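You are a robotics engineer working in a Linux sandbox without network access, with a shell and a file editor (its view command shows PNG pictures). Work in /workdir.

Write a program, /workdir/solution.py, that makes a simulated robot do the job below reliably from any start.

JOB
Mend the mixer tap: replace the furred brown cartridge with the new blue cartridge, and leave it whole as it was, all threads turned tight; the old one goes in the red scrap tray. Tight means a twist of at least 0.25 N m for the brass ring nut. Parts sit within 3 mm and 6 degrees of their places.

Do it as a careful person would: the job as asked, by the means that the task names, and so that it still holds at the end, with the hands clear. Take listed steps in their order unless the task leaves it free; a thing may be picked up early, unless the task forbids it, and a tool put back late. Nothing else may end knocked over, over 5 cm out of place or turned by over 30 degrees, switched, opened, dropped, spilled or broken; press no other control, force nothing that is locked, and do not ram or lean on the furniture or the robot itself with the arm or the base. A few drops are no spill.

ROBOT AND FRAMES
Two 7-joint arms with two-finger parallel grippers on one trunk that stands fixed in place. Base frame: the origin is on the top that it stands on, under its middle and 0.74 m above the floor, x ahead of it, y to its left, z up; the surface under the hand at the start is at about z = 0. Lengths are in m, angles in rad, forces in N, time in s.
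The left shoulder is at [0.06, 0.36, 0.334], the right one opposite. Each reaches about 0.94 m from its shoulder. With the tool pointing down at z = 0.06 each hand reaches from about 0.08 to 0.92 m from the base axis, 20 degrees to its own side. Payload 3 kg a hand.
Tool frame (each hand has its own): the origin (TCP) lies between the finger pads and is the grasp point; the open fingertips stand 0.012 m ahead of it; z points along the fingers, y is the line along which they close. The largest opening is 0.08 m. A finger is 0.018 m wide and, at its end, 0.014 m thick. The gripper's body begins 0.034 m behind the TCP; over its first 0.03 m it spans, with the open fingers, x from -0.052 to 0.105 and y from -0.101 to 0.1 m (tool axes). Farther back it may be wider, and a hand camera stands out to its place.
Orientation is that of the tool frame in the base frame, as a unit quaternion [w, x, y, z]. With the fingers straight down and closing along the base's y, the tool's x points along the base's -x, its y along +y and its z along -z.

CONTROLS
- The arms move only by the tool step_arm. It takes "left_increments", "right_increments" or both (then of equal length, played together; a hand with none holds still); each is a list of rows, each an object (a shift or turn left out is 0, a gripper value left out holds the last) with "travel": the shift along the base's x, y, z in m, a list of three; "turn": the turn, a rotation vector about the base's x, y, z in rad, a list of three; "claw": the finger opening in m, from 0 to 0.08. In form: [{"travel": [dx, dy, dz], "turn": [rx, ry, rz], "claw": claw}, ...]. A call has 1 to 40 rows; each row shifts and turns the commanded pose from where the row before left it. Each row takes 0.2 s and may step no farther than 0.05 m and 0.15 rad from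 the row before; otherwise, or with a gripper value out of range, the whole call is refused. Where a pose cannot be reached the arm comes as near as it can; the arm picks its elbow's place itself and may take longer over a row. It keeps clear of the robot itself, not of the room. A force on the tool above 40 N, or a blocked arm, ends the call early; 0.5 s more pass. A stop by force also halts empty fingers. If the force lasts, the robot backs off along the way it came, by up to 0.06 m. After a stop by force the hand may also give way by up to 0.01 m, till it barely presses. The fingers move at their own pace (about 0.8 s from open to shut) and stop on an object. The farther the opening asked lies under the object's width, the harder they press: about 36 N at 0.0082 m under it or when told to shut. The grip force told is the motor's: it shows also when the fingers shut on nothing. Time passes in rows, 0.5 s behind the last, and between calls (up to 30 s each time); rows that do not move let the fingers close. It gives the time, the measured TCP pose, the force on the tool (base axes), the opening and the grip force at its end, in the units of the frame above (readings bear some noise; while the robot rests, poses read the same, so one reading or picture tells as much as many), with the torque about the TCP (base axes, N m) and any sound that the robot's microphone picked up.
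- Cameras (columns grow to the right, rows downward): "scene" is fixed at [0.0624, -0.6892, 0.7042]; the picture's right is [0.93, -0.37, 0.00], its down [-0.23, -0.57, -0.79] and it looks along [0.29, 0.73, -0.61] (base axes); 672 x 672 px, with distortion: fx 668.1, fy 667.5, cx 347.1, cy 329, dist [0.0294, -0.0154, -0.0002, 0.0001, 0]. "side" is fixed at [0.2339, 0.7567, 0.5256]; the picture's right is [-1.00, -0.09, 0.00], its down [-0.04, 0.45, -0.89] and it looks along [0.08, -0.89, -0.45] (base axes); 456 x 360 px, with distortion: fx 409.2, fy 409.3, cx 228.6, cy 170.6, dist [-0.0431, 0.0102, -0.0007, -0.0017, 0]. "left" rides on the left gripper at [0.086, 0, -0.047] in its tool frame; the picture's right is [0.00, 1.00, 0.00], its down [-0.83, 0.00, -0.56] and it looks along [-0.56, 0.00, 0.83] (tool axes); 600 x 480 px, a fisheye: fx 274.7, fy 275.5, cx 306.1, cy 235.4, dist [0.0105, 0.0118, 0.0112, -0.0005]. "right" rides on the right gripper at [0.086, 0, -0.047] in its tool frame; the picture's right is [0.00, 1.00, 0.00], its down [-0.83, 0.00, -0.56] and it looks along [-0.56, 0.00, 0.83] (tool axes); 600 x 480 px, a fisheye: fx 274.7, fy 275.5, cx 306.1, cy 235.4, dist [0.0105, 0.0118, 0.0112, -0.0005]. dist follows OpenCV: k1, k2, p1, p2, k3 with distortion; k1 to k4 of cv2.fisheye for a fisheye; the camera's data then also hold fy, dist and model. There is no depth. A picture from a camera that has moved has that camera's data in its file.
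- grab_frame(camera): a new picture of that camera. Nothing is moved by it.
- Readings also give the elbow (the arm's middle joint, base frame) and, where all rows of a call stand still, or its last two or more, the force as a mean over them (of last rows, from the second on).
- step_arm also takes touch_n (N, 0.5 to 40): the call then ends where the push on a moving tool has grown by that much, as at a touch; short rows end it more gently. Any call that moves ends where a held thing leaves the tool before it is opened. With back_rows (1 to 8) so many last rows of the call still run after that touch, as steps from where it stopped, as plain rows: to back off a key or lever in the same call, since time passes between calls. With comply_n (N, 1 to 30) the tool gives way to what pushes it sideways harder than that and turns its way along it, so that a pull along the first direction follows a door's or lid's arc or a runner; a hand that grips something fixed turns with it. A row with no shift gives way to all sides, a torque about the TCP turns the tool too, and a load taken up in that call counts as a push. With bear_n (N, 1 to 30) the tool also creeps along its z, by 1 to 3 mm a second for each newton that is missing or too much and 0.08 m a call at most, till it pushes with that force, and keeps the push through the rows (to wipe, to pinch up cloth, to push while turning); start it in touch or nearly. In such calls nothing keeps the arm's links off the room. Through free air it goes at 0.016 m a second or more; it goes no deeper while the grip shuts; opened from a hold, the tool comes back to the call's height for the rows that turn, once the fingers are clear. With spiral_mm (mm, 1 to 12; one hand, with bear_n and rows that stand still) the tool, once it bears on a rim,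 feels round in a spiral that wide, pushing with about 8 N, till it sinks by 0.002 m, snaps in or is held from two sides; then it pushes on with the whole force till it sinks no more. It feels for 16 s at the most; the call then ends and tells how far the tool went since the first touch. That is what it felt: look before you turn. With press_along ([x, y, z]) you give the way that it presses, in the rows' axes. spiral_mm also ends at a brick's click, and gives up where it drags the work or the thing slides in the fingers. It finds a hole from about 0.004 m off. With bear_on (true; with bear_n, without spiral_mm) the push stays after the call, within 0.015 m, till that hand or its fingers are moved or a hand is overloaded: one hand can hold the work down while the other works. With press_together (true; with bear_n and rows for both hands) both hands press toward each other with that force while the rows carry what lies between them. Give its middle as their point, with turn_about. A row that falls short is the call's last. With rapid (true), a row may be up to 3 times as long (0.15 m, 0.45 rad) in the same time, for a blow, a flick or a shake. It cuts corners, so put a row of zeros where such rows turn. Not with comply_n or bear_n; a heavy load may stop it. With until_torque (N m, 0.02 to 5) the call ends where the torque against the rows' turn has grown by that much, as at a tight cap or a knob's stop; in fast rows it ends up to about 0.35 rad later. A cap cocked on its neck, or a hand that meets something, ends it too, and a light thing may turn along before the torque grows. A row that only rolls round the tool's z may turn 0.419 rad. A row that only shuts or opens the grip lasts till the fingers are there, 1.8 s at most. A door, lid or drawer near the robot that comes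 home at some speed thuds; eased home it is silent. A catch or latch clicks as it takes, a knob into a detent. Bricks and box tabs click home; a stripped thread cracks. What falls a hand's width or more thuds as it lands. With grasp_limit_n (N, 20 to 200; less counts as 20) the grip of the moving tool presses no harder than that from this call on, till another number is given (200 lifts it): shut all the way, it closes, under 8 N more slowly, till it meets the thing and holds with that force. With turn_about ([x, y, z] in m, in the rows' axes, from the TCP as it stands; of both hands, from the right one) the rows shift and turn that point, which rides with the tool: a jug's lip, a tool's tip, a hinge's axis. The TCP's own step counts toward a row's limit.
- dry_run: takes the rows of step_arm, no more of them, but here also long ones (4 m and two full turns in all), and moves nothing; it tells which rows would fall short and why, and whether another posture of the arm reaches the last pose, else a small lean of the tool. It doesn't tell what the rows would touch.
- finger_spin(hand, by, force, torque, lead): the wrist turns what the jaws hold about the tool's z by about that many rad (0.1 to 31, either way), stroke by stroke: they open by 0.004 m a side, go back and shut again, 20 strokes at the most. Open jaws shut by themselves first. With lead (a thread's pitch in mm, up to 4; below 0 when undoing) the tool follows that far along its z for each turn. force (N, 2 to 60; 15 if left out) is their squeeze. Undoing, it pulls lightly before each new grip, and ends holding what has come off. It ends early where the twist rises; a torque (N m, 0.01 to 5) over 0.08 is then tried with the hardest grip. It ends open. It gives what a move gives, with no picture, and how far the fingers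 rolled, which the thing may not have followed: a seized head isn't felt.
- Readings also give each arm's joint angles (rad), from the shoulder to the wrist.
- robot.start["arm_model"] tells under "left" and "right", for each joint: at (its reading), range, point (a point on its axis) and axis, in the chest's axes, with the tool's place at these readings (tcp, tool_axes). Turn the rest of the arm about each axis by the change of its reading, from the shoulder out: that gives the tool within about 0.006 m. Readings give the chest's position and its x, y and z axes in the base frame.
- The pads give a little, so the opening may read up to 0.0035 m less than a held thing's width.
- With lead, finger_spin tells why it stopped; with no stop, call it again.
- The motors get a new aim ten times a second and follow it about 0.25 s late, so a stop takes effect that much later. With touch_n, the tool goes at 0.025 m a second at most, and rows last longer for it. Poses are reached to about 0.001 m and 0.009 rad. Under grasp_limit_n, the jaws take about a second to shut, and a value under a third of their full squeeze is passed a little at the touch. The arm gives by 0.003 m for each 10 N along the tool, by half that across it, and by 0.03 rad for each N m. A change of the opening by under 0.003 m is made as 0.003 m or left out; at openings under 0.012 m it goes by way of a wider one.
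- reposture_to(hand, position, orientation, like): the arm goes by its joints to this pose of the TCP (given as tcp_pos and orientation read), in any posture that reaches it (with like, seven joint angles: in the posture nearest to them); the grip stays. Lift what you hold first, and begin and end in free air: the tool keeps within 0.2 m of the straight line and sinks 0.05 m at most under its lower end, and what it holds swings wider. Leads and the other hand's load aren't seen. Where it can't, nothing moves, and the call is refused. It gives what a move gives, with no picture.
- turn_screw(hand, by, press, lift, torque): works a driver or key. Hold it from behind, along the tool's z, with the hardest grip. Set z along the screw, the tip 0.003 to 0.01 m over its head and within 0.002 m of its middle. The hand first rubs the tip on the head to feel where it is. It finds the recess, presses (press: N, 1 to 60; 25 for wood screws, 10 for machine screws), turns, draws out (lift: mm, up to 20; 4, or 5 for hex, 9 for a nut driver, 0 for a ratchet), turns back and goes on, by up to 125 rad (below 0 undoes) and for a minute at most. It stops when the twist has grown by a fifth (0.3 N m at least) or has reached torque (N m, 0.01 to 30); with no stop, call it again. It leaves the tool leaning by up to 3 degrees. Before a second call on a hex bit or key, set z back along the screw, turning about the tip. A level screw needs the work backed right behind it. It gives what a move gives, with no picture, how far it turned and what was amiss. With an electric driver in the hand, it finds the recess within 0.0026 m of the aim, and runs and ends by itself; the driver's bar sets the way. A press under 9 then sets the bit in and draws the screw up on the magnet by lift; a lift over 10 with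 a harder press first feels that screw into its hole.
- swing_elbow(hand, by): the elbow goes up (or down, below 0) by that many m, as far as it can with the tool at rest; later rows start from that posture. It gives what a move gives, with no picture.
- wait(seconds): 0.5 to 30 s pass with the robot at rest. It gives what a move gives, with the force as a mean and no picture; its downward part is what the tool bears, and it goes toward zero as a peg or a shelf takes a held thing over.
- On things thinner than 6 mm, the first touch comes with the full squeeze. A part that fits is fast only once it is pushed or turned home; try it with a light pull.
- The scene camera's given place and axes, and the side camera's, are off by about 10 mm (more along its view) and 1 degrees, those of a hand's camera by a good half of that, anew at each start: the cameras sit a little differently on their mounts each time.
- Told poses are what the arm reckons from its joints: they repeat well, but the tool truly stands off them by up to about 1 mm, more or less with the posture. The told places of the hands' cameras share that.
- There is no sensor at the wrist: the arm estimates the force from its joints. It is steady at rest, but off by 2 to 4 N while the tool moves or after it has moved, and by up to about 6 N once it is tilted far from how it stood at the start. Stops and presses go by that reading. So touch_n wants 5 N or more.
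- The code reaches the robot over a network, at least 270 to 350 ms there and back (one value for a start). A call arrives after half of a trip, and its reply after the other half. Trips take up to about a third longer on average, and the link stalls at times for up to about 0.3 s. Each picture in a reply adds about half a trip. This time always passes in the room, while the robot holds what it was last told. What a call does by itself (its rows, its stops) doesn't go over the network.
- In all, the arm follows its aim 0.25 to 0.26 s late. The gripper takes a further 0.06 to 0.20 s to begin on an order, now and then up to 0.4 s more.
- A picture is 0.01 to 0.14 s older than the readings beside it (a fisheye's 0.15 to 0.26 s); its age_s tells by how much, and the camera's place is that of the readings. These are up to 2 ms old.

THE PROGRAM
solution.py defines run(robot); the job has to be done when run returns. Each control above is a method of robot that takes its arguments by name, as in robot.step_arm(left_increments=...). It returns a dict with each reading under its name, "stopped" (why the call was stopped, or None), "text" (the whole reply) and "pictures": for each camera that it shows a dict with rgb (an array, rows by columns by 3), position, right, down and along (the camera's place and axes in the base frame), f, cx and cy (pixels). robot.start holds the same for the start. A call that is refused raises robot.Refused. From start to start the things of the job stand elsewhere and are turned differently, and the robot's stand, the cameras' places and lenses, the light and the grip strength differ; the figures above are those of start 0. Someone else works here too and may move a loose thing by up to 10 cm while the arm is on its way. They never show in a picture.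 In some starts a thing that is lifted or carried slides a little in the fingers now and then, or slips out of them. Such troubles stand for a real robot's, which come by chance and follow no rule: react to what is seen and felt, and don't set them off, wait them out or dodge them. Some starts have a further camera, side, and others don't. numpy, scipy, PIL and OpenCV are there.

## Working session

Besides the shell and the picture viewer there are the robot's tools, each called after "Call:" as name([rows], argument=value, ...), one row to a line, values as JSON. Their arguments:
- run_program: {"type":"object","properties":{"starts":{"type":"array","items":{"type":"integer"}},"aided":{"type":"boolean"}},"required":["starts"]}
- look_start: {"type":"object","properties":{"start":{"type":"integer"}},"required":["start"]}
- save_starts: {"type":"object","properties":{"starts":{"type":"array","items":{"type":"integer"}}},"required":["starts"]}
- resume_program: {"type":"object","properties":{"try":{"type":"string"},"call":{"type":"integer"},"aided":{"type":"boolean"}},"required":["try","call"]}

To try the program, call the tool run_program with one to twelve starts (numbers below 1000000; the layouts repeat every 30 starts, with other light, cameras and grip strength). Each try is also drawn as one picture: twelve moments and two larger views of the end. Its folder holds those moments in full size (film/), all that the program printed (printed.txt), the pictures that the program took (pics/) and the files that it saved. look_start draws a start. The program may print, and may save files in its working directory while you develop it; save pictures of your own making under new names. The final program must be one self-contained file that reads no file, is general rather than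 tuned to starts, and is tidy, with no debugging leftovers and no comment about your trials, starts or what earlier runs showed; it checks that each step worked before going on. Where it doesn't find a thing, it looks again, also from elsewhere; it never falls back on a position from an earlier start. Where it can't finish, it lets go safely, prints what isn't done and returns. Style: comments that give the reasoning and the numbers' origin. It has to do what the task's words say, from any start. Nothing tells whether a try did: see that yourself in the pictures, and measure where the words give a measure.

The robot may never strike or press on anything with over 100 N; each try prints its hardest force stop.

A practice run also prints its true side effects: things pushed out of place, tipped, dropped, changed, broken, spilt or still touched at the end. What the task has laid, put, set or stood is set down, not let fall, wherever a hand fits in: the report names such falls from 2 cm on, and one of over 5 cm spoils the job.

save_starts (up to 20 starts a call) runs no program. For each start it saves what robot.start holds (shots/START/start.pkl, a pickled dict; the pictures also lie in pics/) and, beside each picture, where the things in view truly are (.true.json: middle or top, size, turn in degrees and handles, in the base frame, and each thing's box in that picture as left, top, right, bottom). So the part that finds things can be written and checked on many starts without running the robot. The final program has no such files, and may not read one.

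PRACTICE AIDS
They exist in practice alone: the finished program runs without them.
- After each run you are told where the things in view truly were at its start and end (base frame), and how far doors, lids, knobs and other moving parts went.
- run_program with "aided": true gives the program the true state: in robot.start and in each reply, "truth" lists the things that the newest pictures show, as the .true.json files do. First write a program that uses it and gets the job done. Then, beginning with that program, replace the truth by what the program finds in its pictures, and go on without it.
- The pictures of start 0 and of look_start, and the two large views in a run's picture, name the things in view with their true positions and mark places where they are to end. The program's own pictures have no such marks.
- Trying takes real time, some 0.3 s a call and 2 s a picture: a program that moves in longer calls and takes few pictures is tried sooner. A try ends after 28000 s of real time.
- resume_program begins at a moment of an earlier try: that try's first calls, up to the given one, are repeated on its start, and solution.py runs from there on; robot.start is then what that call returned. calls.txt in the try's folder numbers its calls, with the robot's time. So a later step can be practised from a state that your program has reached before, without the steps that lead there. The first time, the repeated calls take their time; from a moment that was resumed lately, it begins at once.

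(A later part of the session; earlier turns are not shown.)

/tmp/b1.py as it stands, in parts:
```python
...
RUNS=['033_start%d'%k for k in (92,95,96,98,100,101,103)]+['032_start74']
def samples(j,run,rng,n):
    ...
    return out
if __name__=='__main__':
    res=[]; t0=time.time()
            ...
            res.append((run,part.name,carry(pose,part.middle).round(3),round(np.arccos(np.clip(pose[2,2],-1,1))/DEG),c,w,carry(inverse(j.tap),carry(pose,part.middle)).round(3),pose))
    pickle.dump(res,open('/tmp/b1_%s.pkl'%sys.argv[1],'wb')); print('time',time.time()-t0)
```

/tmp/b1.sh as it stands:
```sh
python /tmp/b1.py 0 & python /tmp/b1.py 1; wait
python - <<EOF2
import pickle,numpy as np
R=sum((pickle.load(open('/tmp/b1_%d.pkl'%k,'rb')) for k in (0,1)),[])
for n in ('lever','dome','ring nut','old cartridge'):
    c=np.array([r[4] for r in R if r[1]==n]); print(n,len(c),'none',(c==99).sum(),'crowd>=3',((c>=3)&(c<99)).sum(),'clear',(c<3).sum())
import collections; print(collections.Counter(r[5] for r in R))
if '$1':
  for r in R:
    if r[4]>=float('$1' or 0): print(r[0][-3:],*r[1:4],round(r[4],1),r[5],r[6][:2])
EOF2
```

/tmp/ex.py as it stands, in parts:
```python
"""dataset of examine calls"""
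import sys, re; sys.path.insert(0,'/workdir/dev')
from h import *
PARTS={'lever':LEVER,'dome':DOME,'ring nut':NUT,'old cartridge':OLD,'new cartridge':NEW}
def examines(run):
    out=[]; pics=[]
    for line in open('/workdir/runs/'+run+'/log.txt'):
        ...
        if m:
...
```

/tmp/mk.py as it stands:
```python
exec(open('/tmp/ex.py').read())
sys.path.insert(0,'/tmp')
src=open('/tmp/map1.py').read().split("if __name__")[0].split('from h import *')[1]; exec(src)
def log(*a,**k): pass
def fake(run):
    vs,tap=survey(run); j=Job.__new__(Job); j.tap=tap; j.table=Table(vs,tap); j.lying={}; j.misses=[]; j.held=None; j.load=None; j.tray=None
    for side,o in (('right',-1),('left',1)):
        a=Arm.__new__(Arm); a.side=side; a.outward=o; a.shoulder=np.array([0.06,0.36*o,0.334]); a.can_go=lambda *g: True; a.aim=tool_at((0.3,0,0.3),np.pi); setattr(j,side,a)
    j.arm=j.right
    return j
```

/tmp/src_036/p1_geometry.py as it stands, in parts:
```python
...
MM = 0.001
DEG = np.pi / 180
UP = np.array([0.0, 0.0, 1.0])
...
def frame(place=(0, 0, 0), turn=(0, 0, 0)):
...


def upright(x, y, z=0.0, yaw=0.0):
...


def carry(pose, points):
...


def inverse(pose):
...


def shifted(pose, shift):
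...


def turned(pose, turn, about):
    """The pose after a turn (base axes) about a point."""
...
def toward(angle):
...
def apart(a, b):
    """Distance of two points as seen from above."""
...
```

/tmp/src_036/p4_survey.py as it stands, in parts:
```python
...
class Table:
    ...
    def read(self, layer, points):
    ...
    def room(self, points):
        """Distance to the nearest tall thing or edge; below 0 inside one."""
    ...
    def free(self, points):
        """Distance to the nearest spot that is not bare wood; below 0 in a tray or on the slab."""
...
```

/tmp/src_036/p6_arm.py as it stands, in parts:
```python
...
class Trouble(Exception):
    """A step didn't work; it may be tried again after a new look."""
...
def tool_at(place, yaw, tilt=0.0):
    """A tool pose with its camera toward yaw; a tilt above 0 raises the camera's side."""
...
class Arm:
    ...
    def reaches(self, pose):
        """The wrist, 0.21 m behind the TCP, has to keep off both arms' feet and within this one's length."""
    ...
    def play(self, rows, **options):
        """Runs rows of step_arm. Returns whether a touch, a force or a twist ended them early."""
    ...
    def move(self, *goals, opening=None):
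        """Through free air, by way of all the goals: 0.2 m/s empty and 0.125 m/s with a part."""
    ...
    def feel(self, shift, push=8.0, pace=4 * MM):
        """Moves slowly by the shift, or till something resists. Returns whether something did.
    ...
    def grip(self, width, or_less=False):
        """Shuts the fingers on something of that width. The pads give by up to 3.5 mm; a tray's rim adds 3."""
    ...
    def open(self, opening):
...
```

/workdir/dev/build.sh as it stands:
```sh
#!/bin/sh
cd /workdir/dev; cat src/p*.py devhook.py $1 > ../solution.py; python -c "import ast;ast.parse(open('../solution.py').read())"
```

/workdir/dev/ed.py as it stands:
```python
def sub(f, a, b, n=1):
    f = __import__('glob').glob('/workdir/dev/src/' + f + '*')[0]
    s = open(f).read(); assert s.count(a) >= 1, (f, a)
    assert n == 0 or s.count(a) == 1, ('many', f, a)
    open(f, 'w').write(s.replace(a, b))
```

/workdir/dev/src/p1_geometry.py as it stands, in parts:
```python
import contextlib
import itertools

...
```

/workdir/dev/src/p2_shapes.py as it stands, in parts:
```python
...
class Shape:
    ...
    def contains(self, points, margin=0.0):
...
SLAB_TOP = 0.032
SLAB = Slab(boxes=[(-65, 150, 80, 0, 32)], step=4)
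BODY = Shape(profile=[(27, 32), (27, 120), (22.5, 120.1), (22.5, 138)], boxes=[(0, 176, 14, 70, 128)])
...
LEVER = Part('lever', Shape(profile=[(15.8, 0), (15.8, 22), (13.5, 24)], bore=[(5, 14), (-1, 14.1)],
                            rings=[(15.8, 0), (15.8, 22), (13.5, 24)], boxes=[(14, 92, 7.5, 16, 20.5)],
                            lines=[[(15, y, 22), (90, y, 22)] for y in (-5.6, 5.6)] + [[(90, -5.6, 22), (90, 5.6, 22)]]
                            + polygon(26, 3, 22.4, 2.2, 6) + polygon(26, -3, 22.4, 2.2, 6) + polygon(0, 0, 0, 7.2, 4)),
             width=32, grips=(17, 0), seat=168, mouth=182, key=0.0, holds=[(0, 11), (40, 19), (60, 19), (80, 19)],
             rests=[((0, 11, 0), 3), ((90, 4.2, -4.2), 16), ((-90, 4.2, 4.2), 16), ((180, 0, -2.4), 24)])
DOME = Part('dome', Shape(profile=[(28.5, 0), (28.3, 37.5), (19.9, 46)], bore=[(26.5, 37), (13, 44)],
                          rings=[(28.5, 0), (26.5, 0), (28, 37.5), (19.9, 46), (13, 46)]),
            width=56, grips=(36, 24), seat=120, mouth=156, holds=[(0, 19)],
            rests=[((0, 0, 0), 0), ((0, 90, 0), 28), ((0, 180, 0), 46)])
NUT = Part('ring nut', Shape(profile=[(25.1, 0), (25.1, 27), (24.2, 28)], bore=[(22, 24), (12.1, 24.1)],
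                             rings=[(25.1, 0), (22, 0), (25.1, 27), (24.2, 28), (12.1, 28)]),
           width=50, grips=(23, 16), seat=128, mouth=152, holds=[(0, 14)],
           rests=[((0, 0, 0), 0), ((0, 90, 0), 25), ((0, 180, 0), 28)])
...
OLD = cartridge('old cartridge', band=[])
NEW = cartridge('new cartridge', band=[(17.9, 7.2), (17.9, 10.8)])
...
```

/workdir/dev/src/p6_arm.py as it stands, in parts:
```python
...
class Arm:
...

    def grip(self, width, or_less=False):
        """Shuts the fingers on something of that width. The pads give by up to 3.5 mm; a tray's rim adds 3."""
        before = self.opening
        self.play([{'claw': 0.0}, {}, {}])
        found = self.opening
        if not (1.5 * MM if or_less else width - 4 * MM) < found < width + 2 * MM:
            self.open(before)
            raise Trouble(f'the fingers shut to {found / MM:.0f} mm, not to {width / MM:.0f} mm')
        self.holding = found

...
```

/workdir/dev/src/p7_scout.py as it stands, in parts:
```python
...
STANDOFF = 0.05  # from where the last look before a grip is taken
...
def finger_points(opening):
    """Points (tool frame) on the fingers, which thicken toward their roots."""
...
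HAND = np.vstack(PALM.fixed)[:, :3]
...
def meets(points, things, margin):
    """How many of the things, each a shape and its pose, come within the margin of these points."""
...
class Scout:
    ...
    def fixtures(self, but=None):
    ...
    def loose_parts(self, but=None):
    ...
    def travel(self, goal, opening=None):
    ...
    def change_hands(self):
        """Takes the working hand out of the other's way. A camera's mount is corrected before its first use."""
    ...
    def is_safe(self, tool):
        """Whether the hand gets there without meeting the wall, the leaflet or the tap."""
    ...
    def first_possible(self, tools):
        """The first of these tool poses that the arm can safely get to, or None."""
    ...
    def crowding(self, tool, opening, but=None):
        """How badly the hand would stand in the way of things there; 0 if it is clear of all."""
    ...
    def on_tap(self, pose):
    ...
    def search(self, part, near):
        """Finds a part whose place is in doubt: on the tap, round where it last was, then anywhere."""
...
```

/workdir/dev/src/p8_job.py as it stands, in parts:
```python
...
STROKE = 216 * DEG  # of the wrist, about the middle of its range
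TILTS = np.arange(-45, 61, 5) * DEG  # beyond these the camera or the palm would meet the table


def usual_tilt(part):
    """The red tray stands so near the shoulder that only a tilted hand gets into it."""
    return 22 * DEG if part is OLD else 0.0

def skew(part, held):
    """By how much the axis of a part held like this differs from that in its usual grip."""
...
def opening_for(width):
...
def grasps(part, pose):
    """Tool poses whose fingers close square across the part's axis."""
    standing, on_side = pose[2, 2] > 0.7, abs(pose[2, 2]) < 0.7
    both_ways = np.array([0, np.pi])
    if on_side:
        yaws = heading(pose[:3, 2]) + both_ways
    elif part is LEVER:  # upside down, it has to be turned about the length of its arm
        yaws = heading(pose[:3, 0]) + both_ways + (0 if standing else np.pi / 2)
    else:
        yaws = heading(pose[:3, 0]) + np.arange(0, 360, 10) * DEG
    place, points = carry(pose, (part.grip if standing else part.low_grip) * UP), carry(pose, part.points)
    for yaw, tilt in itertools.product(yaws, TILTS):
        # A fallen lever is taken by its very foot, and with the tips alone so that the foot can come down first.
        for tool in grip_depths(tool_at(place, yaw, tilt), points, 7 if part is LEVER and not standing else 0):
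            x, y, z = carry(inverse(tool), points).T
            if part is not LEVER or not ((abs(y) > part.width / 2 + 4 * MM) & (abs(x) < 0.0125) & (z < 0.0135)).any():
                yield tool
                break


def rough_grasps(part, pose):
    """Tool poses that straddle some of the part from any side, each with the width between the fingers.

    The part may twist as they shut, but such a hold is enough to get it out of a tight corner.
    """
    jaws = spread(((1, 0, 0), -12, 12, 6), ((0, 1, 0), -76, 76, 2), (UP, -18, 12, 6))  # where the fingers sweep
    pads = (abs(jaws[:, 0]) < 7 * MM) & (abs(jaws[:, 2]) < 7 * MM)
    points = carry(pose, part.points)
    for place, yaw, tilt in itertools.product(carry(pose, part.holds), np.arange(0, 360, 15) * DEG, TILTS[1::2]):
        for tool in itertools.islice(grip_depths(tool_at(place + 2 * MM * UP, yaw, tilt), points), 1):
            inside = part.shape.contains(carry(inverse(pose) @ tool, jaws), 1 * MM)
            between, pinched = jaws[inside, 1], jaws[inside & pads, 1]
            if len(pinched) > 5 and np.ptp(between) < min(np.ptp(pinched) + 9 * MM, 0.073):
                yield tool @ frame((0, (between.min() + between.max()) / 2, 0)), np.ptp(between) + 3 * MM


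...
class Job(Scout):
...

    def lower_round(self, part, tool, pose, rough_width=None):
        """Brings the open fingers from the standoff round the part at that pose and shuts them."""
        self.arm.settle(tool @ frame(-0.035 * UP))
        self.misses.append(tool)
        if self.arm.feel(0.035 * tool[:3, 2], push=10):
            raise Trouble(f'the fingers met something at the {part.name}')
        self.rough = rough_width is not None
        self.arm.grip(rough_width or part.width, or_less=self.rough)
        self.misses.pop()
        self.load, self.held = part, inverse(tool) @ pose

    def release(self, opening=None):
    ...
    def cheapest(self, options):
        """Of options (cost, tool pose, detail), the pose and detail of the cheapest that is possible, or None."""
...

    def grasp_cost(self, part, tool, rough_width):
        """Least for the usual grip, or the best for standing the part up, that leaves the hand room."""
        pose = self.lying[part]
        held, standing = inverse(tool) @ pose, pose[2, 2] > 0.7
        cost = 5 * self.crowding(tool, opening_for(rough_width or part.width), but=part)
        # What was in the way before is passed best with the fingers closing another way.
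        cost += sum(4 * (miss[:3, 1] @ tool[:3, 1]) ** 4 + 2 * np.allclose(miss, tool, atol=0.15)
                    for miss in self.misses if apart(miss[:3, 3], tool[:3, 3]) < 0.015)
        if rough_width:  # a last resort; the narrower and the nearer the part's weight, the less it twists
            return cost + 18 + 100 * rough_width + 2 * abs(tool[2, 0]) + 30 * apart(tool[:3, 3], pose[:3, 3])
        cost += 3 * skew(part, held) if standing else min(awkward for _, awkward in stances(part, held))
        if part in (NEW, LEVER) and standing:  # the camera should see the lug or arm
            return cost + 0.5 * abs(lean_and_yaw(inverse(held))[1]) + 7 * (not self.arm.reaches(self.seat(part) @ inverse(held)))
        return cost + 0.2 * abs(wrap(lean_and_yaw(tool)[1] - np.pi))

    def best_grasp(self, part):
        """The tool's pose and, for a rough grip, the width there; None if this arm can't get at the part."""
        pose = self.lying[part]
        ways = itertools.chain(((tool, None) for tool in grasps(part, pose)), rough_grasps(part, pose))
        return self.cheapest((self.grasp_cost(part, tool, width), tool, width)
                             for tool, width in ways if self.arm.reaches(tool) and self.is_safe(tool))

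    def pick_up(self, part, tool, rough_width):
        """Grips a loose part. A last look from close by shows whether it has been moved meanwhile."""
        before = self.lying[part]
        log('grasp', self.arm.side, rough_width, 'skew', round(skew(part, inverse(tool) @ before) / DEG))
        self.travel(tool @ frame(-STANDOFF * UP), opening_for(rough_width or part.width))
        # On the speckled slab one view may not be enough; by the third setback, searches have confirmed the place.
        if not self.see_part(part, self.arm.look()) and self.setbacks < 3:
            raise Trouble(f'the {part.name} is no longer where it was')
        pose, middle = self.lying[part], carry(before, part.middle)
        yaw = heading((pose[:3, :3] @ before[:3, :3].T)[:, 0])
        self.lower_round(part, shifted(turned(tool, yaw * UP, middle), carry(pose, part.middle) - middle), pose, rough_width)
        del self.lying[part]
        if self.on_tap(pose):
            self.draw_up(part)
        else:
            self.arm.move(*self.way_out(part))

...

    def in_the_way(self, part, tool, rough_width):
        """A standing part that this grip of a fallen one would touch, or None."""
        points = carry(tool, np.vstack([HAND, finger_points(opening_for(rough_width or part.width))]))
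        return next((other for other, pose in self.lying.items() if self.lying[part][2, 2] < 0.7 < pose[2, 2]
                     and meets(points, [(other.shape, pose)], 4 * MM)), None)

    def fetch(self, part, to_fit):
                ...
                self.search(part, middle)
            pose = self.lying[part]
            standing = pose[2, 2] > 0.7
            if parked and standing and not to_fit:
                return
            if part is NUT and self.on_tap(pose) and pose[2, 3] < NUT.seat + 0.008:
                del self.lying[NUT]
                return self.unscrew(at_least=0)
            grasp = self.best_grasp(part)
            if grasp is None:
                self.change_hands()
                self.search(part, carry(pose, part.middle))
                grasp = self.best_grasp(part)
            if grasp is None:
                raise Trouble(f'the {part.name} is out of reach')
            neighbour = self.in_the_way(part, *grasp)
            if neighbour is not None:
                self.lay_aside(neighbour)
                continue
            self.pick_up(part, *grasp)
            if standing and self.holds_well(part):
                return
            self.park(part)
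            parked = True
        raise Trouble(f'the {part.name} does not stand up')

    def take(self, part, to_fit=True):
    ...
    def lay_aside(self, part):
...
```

View /tmp/a.png

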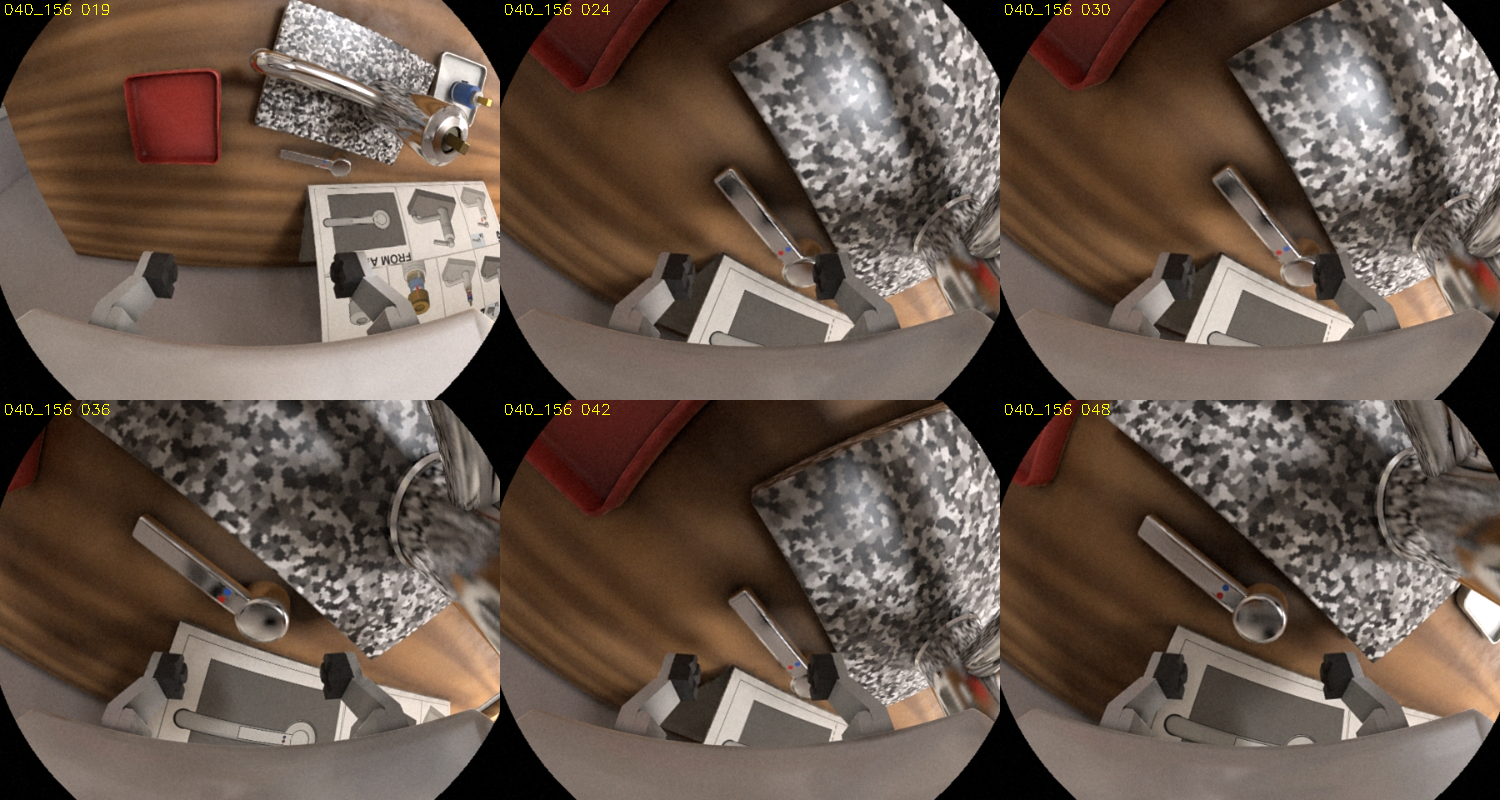

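```bash
cd /workdir/runs; grep -n -m3 -A1 "11[5-9]\.\|12[0-4]\." 040_start156/calls.txt | head; sed -n 55,70p 040_start156/calls.txt | cut -c1-120; cd /workdir/dev; cat > t5.py <<'EOF'
def run(robot):
    arm = Arm(robot, 'right')
    def lever():
        t = {t['name']: t for t in robot.grab_frame(camera='right')['truth']}.get('chrome lever'); print('lever', t and (t['centre'], t['yaw'], t['tilt'])); return t
    arm.move(tool_at((0.38, -0.15, 0.25), np.pi), opening=0.0)
    t = lever()
    d = toward(t['yaw'] * DEG); hub = np.array(t['centre']) - 0.036 * d; hub[2] = 0.027
    yaw = t['yaw'] * DEG - np.pi / 2 + 25 * DEG
    tool = tool_at(hub + 0.012 * UP, yaw)
    arm.move(shifted(tool, 0.2 * UP), shifted(tool, 0.015 * UP))
    print(arm.feel(-0.025 * UP, push=6), arm.place, arm.force)
    for k in range(4):
        arm.play([{'travel': (d * 0.004).tolist()}] * 5, bear_n=6, press_along=[0, 0, -1])
        print(arm.place, arm.force, arm.reply['stopped']); lever()
    arm.move(shifted(arm.pose, 0.05 * UP)); lever()
EOF
./build.sh t5.py; python - <<'EOF'
exec(open('/tmp/mk.py').read())
j=fake('040_start156')
d=toward(-98*DEG); hub=np.array([0.383,-0.109,0.039])-0.036*d
for a in range(0,360,10):
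    t=tool_at(hub,a*DEG)
    if j.arm.reaches(t) and j.is_safe(t): print(a, round(j.crowding(t,0),2), end='; ')
EOF
```

```text
64:64 115.2 s dry_run
65:65 116.2 s step_arm
66:66 118.2 s step_arm
67-67 121.2 s step_arm
55 99.0 s dry_run
56 100.4 s step_arm
57 105.5 s step_arm
58 105.8 s grab_frame
59 107.2 s step_arm
60 109.8 s step_arm
61 111.7 s step_arm
62 113.7 s step_arm
63 114.8 s dry_run
64 115.2 s dry_run
65 116.2 s step_arm
66 118.2 s step_arm
67 121.2 s step_arm
68 121.5 s dry_run
69 121.8 s dry_run
70 122.9 s step_arm
210 1; 220 2.02; 
```

```bash
cd /workdir/dev; sed -i "s/yaw = t\['yaw'\] \* DEG - np.pi \/ 2 + 25 \* DEG/yaw = 210 * DEG/" t5.py; ./build.sh t5.py
```

```text
(no output)
```

Call:
resume_program(try="040_start156", call=67, aided=true)

```text
start 156: the program ran to its end; ended at 142 s after 15 calls; force stops 0; side effects: none; picture: runs/041_start156/film.png
truly, at the start (base frame, m): spare mixer tap middle [0.271, -0.087, 0.069], turned -104.0 degrees; blue cartridge middle [0.246, 0.125, 0.039], turned -90.0 degrees; chrome dome middle [0.284, -0.034, 0.143], turned -104.0 degrees; chrome lever middle [0.275, -0.071, 0.18], turned -104.0 degrees; tap scrap top [0.317, -0.309, 0.004], turned -93.0 degrees; mixer tap leaflet middle [0.517, 0.1, 0.133], turned -87.0 degrees; red scrap tray middle [0.317, -0.309, 0.013], turned -93.0 degrees
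truly, at the end (base frame, m): spare mixer tap middle [0.271, -0.087, 0.069], turned -104.0 degrees; blue cartridge middle [0.246, 0.125, 0.039], turned -90.0 degrees; brass ring nut middle [0.284, -0.034, 0.142], turned -104.0 degrees; chrome dome middle [0.284, -0.034, 0.143], turned -104.0 degrees; chrome lever middle [0.372, -0.187, 0.008], turned -97.0 degrees; furred brown cartridge middle [0.282, -0.034, 0.147], turned -104.0 degrees; tap scrap top [0.317, -0.309, 0.004], turned -93.0 degrees; red scrap tray middle [0.317, -0.309, 0.013], turned -93.0 degrees; mixer tap leaflet middle [0.517, 0.1, 0.133], turned -87.0 degrees; white spares tray middle [0.248, 0.125, 0.007], turned -90.0 degrees
lever ([0.383, -0.109, 0.008], -98.0, 11)
True [ 0.3887 -0.0735  0.037 ] [ 1.  -0.6  1.7]
[ 0.3859 -0.0925  0.0371] [-0.7  2.5  6.6] None
lever ([0.381, -0.127, 0.012], -97.0, 0)
[ 0.3825 -0.113   0.0371] [0.2 2.9 6.7] None
lever ([0.377, -0.147, 0.012], -97.0, 0)
[ 0.3799 -0.1332  0.0369] [-0.6  3.3  7.2] None
lever ([0.375, -0.166, 0.012], -97.0, 0)
[ 0.3768 -0.1527  0.037 ] [-0.2  3.7  6.3] None
lever ([0.372, -0.185, 0.012], -97.0, 0)
lever ([0.372, -0.187, 0.008], -97.0, 11)
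```

```bash
cd /workdir/dev; cp -r src /tmp/src_040; python - <<'EOF'
from ed import sub
sub('p0', 'import contextlib\n', 'import collections\nimport contextlib\n')
sub('p8', '''TILTS = np.arange(-45, 61, 5) * DEG  # beyond these the camera or the palm would meet the table
''', '''TILTS = np.arange(-45, 61, 5) * DEG  # beyond these the camera or the palm would meet the table
SNUG = 0.012        # the least by which the fingers open wider than a part, whose place is known to 2 mm

# A rough grasp is one in which the part may twist as the fingers shut.
Grasp = collections.namedtuple('Grasp', 'tool opening rough')
''')
sub('p8', '''    """Tool poses whose fingers close square across the part's axis."""''', '''    """Grasps whose fingers close square across the part's axis."""''')
sub('p8', '''                yield tool
                break
''', '''                yield from (Grasp(tool, opening, False) for opening in (opening_for(part.width), part.width + SNUG))
                break
''')
sub('p8', '''    """Tool poses that straddle some of the part from any side, each with the width between the fingers.

    The part may twist as they shut, but such a hold is enough to get it out of a tight corner.
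    """
''', '''    """Grasps that straddle some of the part from any side: enough to get it out of a tight corner."""
''')
sub('p8', '''                yield tool @ frame((0, (between.min() + between.max()) / 2, 0)), np.ptp(between) + 3 * MM
''', '''                yield Grasp(tool @ frame((0, (between.min() + between.max()) / 2, 0)), min(np.ptp(between) + SNUG, 0.08), True)


def touches(part, pose):
    """Tool poses whose shut fingertips rest on top of the part, the most upright first."""
    top = np.append(carry(pose, part.holds[0])[:2], carry(pose, part.points)[:, 2].max())
    for tilt, yaw in itertools.product(np.array([0, 15, -15, 30, -30, 45, -45, 60]) * DEG, np.arange(0, 360, 10) * DEG):
        yield tool_at(top, yaw, tilt) @ frame((0.009 * np.sign(tilt), 0, -0.012))  # by their lower edge
''')
sub('p8', '''    def lower_round(self, part, tool, pose, rough_width=None):''', '''    def lower_round(self, part, tool, pose, rough=False):''')
sub('p8', '''        self.rough = rough_width is not None
        self.arm.grip(rough_width or part.width, or_less=self.rough)
        self.misses.pop()
        self.load, self.held = part, inverse(tool) @ pose
''', '''        self.arm.grip(None if rough else part.width)
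        self.misses.pop()
        self.load, self.held, self.rough = part, inverse(tool) @ pose, rough
''')
sub('p6', '''    def grip(self, width, or_less=False):
        """Shuts the fingers on something of that width. The pads give by up to 3.5 mm; a tray's rim adds 3."""
        before = self.opening
        self.play([{'claw': 0.0}, {}, {}])
        found = self.opening
        if not (1.5 * MM if or_less else width - 4 * MM) < found < width + 2 * MM:
            self.open(before)
            raise Trouble(f'the fingers shut to {found / MM:.0f} mm, not to {width / MM:.0f} mm')
''', '''    def grip(self, width):
        """Shuts the fingers on something of that width, if one is given. The pads give by up to 3.5 mm; a tray's rim adds 3."""
        before = self.opening
        self.play([{'claw': 0.0}, {}, {}])
        found = self.opening
        least, most = (1.5 * MM, before - 4 * MM) if width is None else (width - 4 * MM, width + 2 * MM)
        if not least < found < most:
            self.open(before)
            raise Trouble(f'the fingers shut to {found / MM:.0f} mm, which is not the part')
''')
sub('p8', '''    def grasp_cost(self, part, tool, rough_width):
        """Least for the usual grip, or the best for standing the part up, that leaves the hand room."""
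        pose = self.lying[part]
        held, standing = inverse(tool) @ pose, pose[2, 2] > 0.7
        cost = 5 * self.crowding(tool, opening_for(rough_width or part.width), but=part)
''', '''    def grasp_cost(self, part, grasp):
        """Least for the usual grip, or the best for standing the part up, that leaves the hand room."""
        pose, tool = self.lying[part], grasp.tool
        held, standing = inverse(tool) @ pose, pose[2, 2] > 0.7
        cost = 5 * self.crowding(tool, grasp.opening, but=part)
''')
sub('p8', '''        if rough_width:  # a last resort; the narrower and the nearer the part's weight, the less it twists
            return cost + 18 + 100 * rough_width + 2 * abs(tool[2, 0]) + 30 * apart(tool[:3, 3], pose[:3, 3])
''', '''        if grasp.rough:  # the narrower and the nearer the part's weight, the less it twists
            return cost + 17 + 100 * grasp.opening + 2 * abs(tool[2, 0]) + 30 * apart(tool[:3, 3], pose[:3, 3])
        cost += 2 * (grasp.opening < opening_for(part.width))
''')
sub('p8', '''    def best_grasp(self, part):
        """The tool's pose and, for a rough grip, the width there; None if this arm can't get at the part."""
        pose = self.lying[part]
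        ways = itertools.chain(((tool, None) for tool in grasps(part, pose)), rough_grasps(part, pose))
        return self.cheapest((self.grasp_cost(part, tool, width), tool, width)
                             for tool, width in ways if self.arm.reaches(tool) and self.is_safe(tool))

    def pick_up(self, part, tool, rough_width):
        """Grips a loose part. A last look from close by shows whether it has been moved meanwhile."""
        before = self.lying[part]
        log('grasp', self.arm.side, rough_width, 'skew', round(skew(part, inverse(tool) @ before) / DEG))
        self.travel(tool @ frame(-STANDOFF * UP), opening_for(rough_width or part.width))
''', '''    def fits_in(self, tool, opening):
        """Whether the hand can stand there with its fingers off the slab and the tap."""
        return (self.arm.reaches(tool) and self.is_safe(tool)
                and (self.on_tap(tool) or not meets(carry(tool, finger_points(opening)), self.fixtures(), -2 * MM)))

    def best_grasp(self, part):
        """None if this arm can't get at the part."""
        pose = self.lying[part]
        best = self.cheapest((self.grasp_cost(part, grasp), grasp.tool, grasp)
                             for grasp in itertools.chain(grasps(part, pose), rough_grasps(part, pose))
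                             if self.fits_in(grasp.tool, grasp.opening))
        return best and best[1]

    def pick_up(self, part, grasp):
        """Grips a loose part. A last look from close by shows whether it has been moved meanwhile."""
        before = self.lying[part]
        log('grasp', self.arm.side, round(grasp.opening, 3), 'rough' * grasp.rough, 'skew', round(skew(part, inverse(grasp.tool) @ before) / DEG))
        self.travel(grasp.tool @ frame(-STANDOFF * UP), grasp.opening)
''')
sub('p8', '''        self.lower_round(part, shifted(turned(tool, yaw * UP, middle), carry(pose, part.middle) - middle), pose, rough_width)
''', '''        self.lower_round(part, shifted(turned(grasp.tool, yaw * UP, middle), carry(pose, part.middle) - middle), pose, grasp.rough)
''')
sub('p8', '''    def in_the_way(self, part, tool, rough_width):
        """A standing part that this grip of a fallen one would touch, or None."""
        points = carry(tool, np.vstack([HAND, finger_points(opening_for(rough_width or part.width))]))
        return next((other for other, pose in self.lying.items() if self.lying[part][2, 2] < 0.7 < pose[2, 2]
                     and meets(points, [(other.shape, pose)], 4 * MM)), None)
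''', '''    def in_the_way(self, part, grasp):
        """A standing part that this grasp of a fallen one would touch, or None."""
        points = carry(grasp.tool, np.vstack([HAND, finger_points(grasp.opening)]))
        return next((other for other, pose in self.lying.items() if self.lying[part][2, 2] < 0.7 < pose[2, 2]
                     and meets(points, [(other.shape, pose)], 4 * MM)), None)

    def openness(self, points):
        """How much room the right hand has round a part that takes up these points."""
        middle = points.mean(0)
        x, y, _ = carry(inverse(self.tap), middle)
        return (min(np.hypot(x - np.clip(x, 0, BODY.boxes[0, 1]), y), 0.15) + min(self.table.room(points).min(), 0.12)
                + 2 * np.clip(self.table.free(points).min(), 0, 0.04)
                - 2 * max(abs(apart(middle, self.right.shoulder) - 0.5) - 0.18, 0))

    def slides(self, part):
        """Shifts that the part can make on the top that it lies on, each with the room gained."""
        pose, things = self.lying[part], self.fixtures() + self.loose_parts(but=part)
        points = carry(pose, part.points)
        on_slab = points[:, 2].min() > SLAB_TOP - 0.006
        in_tray = not on_slab and self.table.free(points.mean(0)) < -0.012
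        if in_tray or points[:, 2].max() > 0.1 or np.ptp(points[:, 2]) > 0.06:  # on the tap, or tall enough to tip
            return
        least = min(self.table.free(points).min(), 0.008) - 0.005  # the map is blurred by that much
        for way in map(toward, np.arange(0, 360, 15) * DEG):
            rolls = part is not LEVER and abs(pose[2, 2]) < 0.7 and abs(way @ pose[:3, 2]) < 0.9
            for far in np.arange(0.01, 0 if rolls else 0.2, 0.01):
                moved = points + far * way
                borne = (SLAB.contains(carry(inverse(self.tap), moved.mean(0) * (1, 1, 0) + SLAB_TOP / 2 * UP), -0.012)
                         if on_slab else self.table.free(moved).min() > least)
                if not borne or meets(moved, things, -2 * MM):
                    break
                yield self.openness(moved) - self.openness(points) - 0.1 * far, far * way

    def drag_out(self, part):
        """Draws a part into the open under the shut fingertips. Returns whether there was a way to."""
        def is_free(tool):
            return self.fits_in(tool, 0) and self.crowding(tool, 0, but=part) < 3

        pose = self.lying[part]
        tools = list(filter(is_free, touches(part, pose)))
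        for gain, shift in sorted(self.slides(part), key=lambda slide: -slide[0]):
            tool = None if gain < 0.015 else self.first_possible(
                tool for tool in tools if all(is_free(shifted(tool, share * shift)) for share in np.arange(1, 0, -0.1)))
            if tool is not None:
                break
        else:
            return False
        log('drag', self.arm.side, round(gain, 3), shift, 'tilt', round(np.arcsin(tool[2, 0]) / DEG))
        self.travel(tool @ frame(-STANDOFF * UP), 0.0)
        self.arm.move(shifted(tool, 0.008 * UP))
        if self.arm.feel(-0.035 * UP, push=6):
            self.arm.play([{'travel': [0, 0, -2.5 * MM]}])  # about 8 N; the pads grip better than the top does
            self.arm.feel(shift, push=20)
            self.lying[part] = shifted(pose, (self.arm.place - tool[:3, 3]) * (1, 1, 0))
        eased = shifted(self.arm.aim, 0.008 * UP)
        self.arm.move(eased, eased @ frame(-STANDOFF * UP))
        return True
''')
sub('p8', '''            grasp = self.best_grasp(part)
            if grasp is None:
                self.change_hands()
                self.search(part, carry(pose, part.middle))
                grasp = self.best_grasp(part)
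            if grasp is None:
                raise Trouble(f'the {part.name} is out of reach')
            neighbour = self.in_the_way(part, *grasp)
            if neighbour is not None:
                self.lay_aside(neighbour)
                continue
            self.pick_up(part, *grasp)
''', '''            grasp = self.best_grasp(part)
            missed = sum(apart(miss[:3, 3], carry(pose, part.middle)) < 0.06 for miss in self.misses)
            if (grasp is None and turns < 4 or missed > 1 and not turns) and self.drag_out(part):
                continue
            if grasp is None:
                self.change_hands()
                self.search(part, carry(pose, part.middle))
                grasp = self.best_grasp(part)
            if grasp is None and self.drag_out(part):
                continue
            if grasp is None:
                raise Trouble(f'the {part.name} is out of reach')
            neighbour = self.in_the_way(part, grasp)
            if neighbour is not None:
                self.lay_aside(neighbour)
                continue
            self.pick_up(part, grasp)
''')
EOF
cat > /tmp/b2.py <<'EOF'
"""offline benchmark with drags"""
exec(open('/tmp/b1.py').read().split("if __name__")[0])
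def solve(j,part,depth=0):
    note=''
    for turns in range(4):
        j.arm=j.right; g=j.best_grasp(part)
        if g is not None: return note+'r'*g.rough+'g', j.crowding(g.tool,g.opening,part)
        if j.drag_out(part): note+='D'; continue
        j.arm=j.left; g=j.best_grasp(part)
        if g is not None: return note+'L'+'r'*g.rough+'g', j.crowding(g.tool,g.opening,part)
        if j.drag_out(part): note+='d'; continue
        break
    return note+'X',99
def stub(j):
    j.travel=lambda *a,**k: None
    for a in (j.left,j.right):
        def move(*g,a=a,**k): a.aim=g[-1]; a.place=g[-1][:3,3]
        def feel(shift,a=a,**k): a.place=a.place+shift*(1,1,0); return True
        a.move=move; a.feel=feel; a.play=lambda *r,**k: None
if __name__=='__main__':
    res=[]; t0=time.time()
    for run in RUNS[int(sys.argv[1])::2]:
        j=fake(run); stub(j); rng=np.random.default_rng(int(run[-2:]))
        for part,pose in samples(j,run,rng,12):
            order=[LEVER,DOME,NUT,OLD]
            j.lying={p:upright(0.5,-0.5,0,0) for p in order[:order.index(part)]+[NEW]}; j.lying[part]=pose
            t1=time.time(); w,c=solve(j,part)
            res.append((run,part.name,carry(pose,part.middle).round(3),round(np.arccos(np.clip(pose[2,2],-1,1))/DEG),c,w,carry(inverse(j.tap),carry(pose,part.middle)).round(3),pose,time.time()-t1))
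    pickle.dump(res,open('/tmp/b1_%s.pkl'%sys.argv[1],'wb')); print('time',time.time()-t0,max(r[-1] for r in res))
EOF
sed 's/b1.py/b2.py/g' /tmp/b1.sh > /tmp/b2.sh; python - <<'EOF'
exec(open('/tmp/b2.py').read().split("if __name__")[0].replace('exec(open(\'/tmp/b1.py\').read().split("','')) if 0 else None
s=open('/tmp/b2.py').read(); exec(s[:s.rindex("if __name__")])
j=fake('040_start156'); stub(j); h.log=print
R=upright(0,0,0,-98*DEG)@LEVER.rests[0]; pose=shifted(R,(np.array([0.383,-0.109,0])-carry(R,LEVER.middle))*(1,1,0))
j.lying={LEVER:pose,NEW:upright(0.246,0.125,0.004)}
t=time.time(); print(solve(j,LEVER), carry(j.lying[LEVER],LEVER.middle), time.time()-t)
EOF
timeout 560 sh /tmp/b2.sh 99 2>&1 | tail -40
```

```text
cheapest (np.float64(43.78), 'tilt', 0)
lever 96 none 14 crowd>=3 7 clear 75
dome 96 none 4 crowd>=3 2 clear 90
ring nut 96 none 10 crowd>=3 8 clear 78
old cartridge 96 none 7 crowd>=3 6 clear 83
Counter({'': 212, 'r': 76, 0: 35, 'ra': 33, 'a': 14, 'L': 7, 'Lr': 4, 'Lra': 1, '!': 1, 'r!': 1})
t92 lever [0.322 0.096 0.044] 90 99 0 [0.032 0.011]
t96 lever [ 0.239 -0.113  0.043] 178 99 0 [ 0.087 -0.025]
t96 lever [ 0.196 -0.257  0.012] 90 99 0 [ 0.238 -0.032]
t96 lever [ 0.31  -0.074  0.04 ] 11 99 0 [0.032 0.034]
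t96 lever [ 0.227 -0.111  0.044] 90 99 0 [ 0.088 -0.037]
t96 lever [0.383 0.027 0.011] 178 99 0 [-0.083  0.08 ]
t96 ring nut [ 0.271 -0.089  0.046] 180 99 0 [ 0.057 -0.   ]
t96 old cartridge [ 0.021 -0.096  0.019] 90 99 0 [ 0.124 -0.241]
100 lever [ 0.181 -0.041  0.043] 178 99 0 [ 0.1  -0.05]
100 ring nut [ 0.204 -0.052  0.046] 180 99 0 [ 0.092 -0.026]
100 ring nut [ 0.225 -0.031  0.046] 0 99 0 [ 0.062 -0.026]
100 ring nut [ 0.167 -0.069  0.046] 180 99 0 [ 0.129 -0.04 ]
103 ring nut [ 0.223 -0.056  0.014] 0 99 0 [ 0.177 -0.031]
t95 lever [0.336 0.051 0.044] 90 99 0 [0.034 0.052]
t95 dome [0.093 0.028 0.023] 0 99 0 [ 0.127 -0.173]
t95 dome [0.093 0.032 0.028] 90 99 0 [ 0.123 -0.174]
t95 ring nut [0.276 0.012 0.046] 180 99 0 [0.089 0.006]
t95 old cartridge [0.362 0.112 0.051] 90 99 0 [-0.032  0.06 ]
t95 old cartridge [ 0.23  -0.019  0.051] 90 99 0 [ 0.132 -0.029]
t95 old cartridge [ 0.105 -0.003  0.019] 90 99 0 [ 0.153 -0.153]
t95 old cartridge [0.281 0.037 0.051] 90 99 0 [0.063 0.003]
t98 lever [ 0.312 -0.153  0.04 ] 11 99 0 [0.088 0.047]
t98 lever [ 0.278 -0.082  0.044] 90 99 0 [ 0.043 -0.018]
t98 ring nut [ 0.148 -0.233  0.025] 90 99 0 [ 0.239 -0.055]
101 lever [ 0.471 -0.014  0.043] 178 99 0 [0.037 0.044]
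101 ring nut [ 0.441 -0.058  0.046] 180 99 0 [0.082 0.015]
101 old cartridge [ 0.445 -0.025  0.051] 90 99 0 [0.049 0.019]
t74 lever [0.217 0.028 0.04 ] 11 99 0 [ 0.095 -0.008]
t74 lever [0.205 0.043 0.04 ] 11 99 0 [ 0.082 -0.023]
t74 lever [0.196 0.064 0.043] 178 99 0 [ 0.063 -0.036]
t74 dome [0.176 0.011 0.055] 180 99 0 [ 0.118 -0.046]
t74 dome [0.098 0.02  0.023] 0 99 0 [ 0.123 -0.124]
t74 ring nut [0.231 0.008 0.046] 0 99 0 [0.112 0.009]
t74 ring nut [0.226 0.052 0.046] 180 99 0 [ 0.069 -0.005]
t74 old cartridge [0.178 0.011 0.051] 90 99 0 [ 0.118 -0.044]Traceback (most recent call last):
  File "<stdin>", line 2, in <module>
  File "/workdir/dev/ed.py", line 3, in sub
    s = open(f).read(); assert s.count(a) >= 1, (f, a)
                               ^^^^^^^^^^^^^^^
AssertionError: ('/workdir/dev/src/p0_head.py', 'import contextlib\n')
Traceback (most recent call last):
  File "<stdin>", line 6, in <module>
  File "<string>", line 7, in solve
AttributeError: 'tuple' object has no attribute 'rough'
```

```bash
cd /workdir/dev; ls; wc -l src/*; diff -r src /tmp/src_040 && echo same
```

```text
build.sh
bundle.py
d1.py
d2.py
d3.py
d4.py
d5.py
d6.py
d7.py
d8.py
d9.py
dbase.py
devhook.py
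e1.py
e10.py
e11.py
e2.py
e3.py
e4.py
e5.py
e6.py
e7.py
e8.py
e9.py
ed.py
final.py
fix1.npy
h.py
mont.py
mount1.npy
mounts16.pkl
old_p7_job.py
src
t1.py
t2.py
t3.py
t4.py
t5.py
t6.py
v0.py
xlib.py
   13 src/p0_head.py
   67 src/p1_geometry.py
  154 src/p2_shapes.py
  208 src/p3_view.py
  192 src/p4_survey.py
  132 src/p5_find.py
  185 src/p6_arm.py
  355 src/p7_scout.py
  574 src/p8_job.py
 1880 total
same
```

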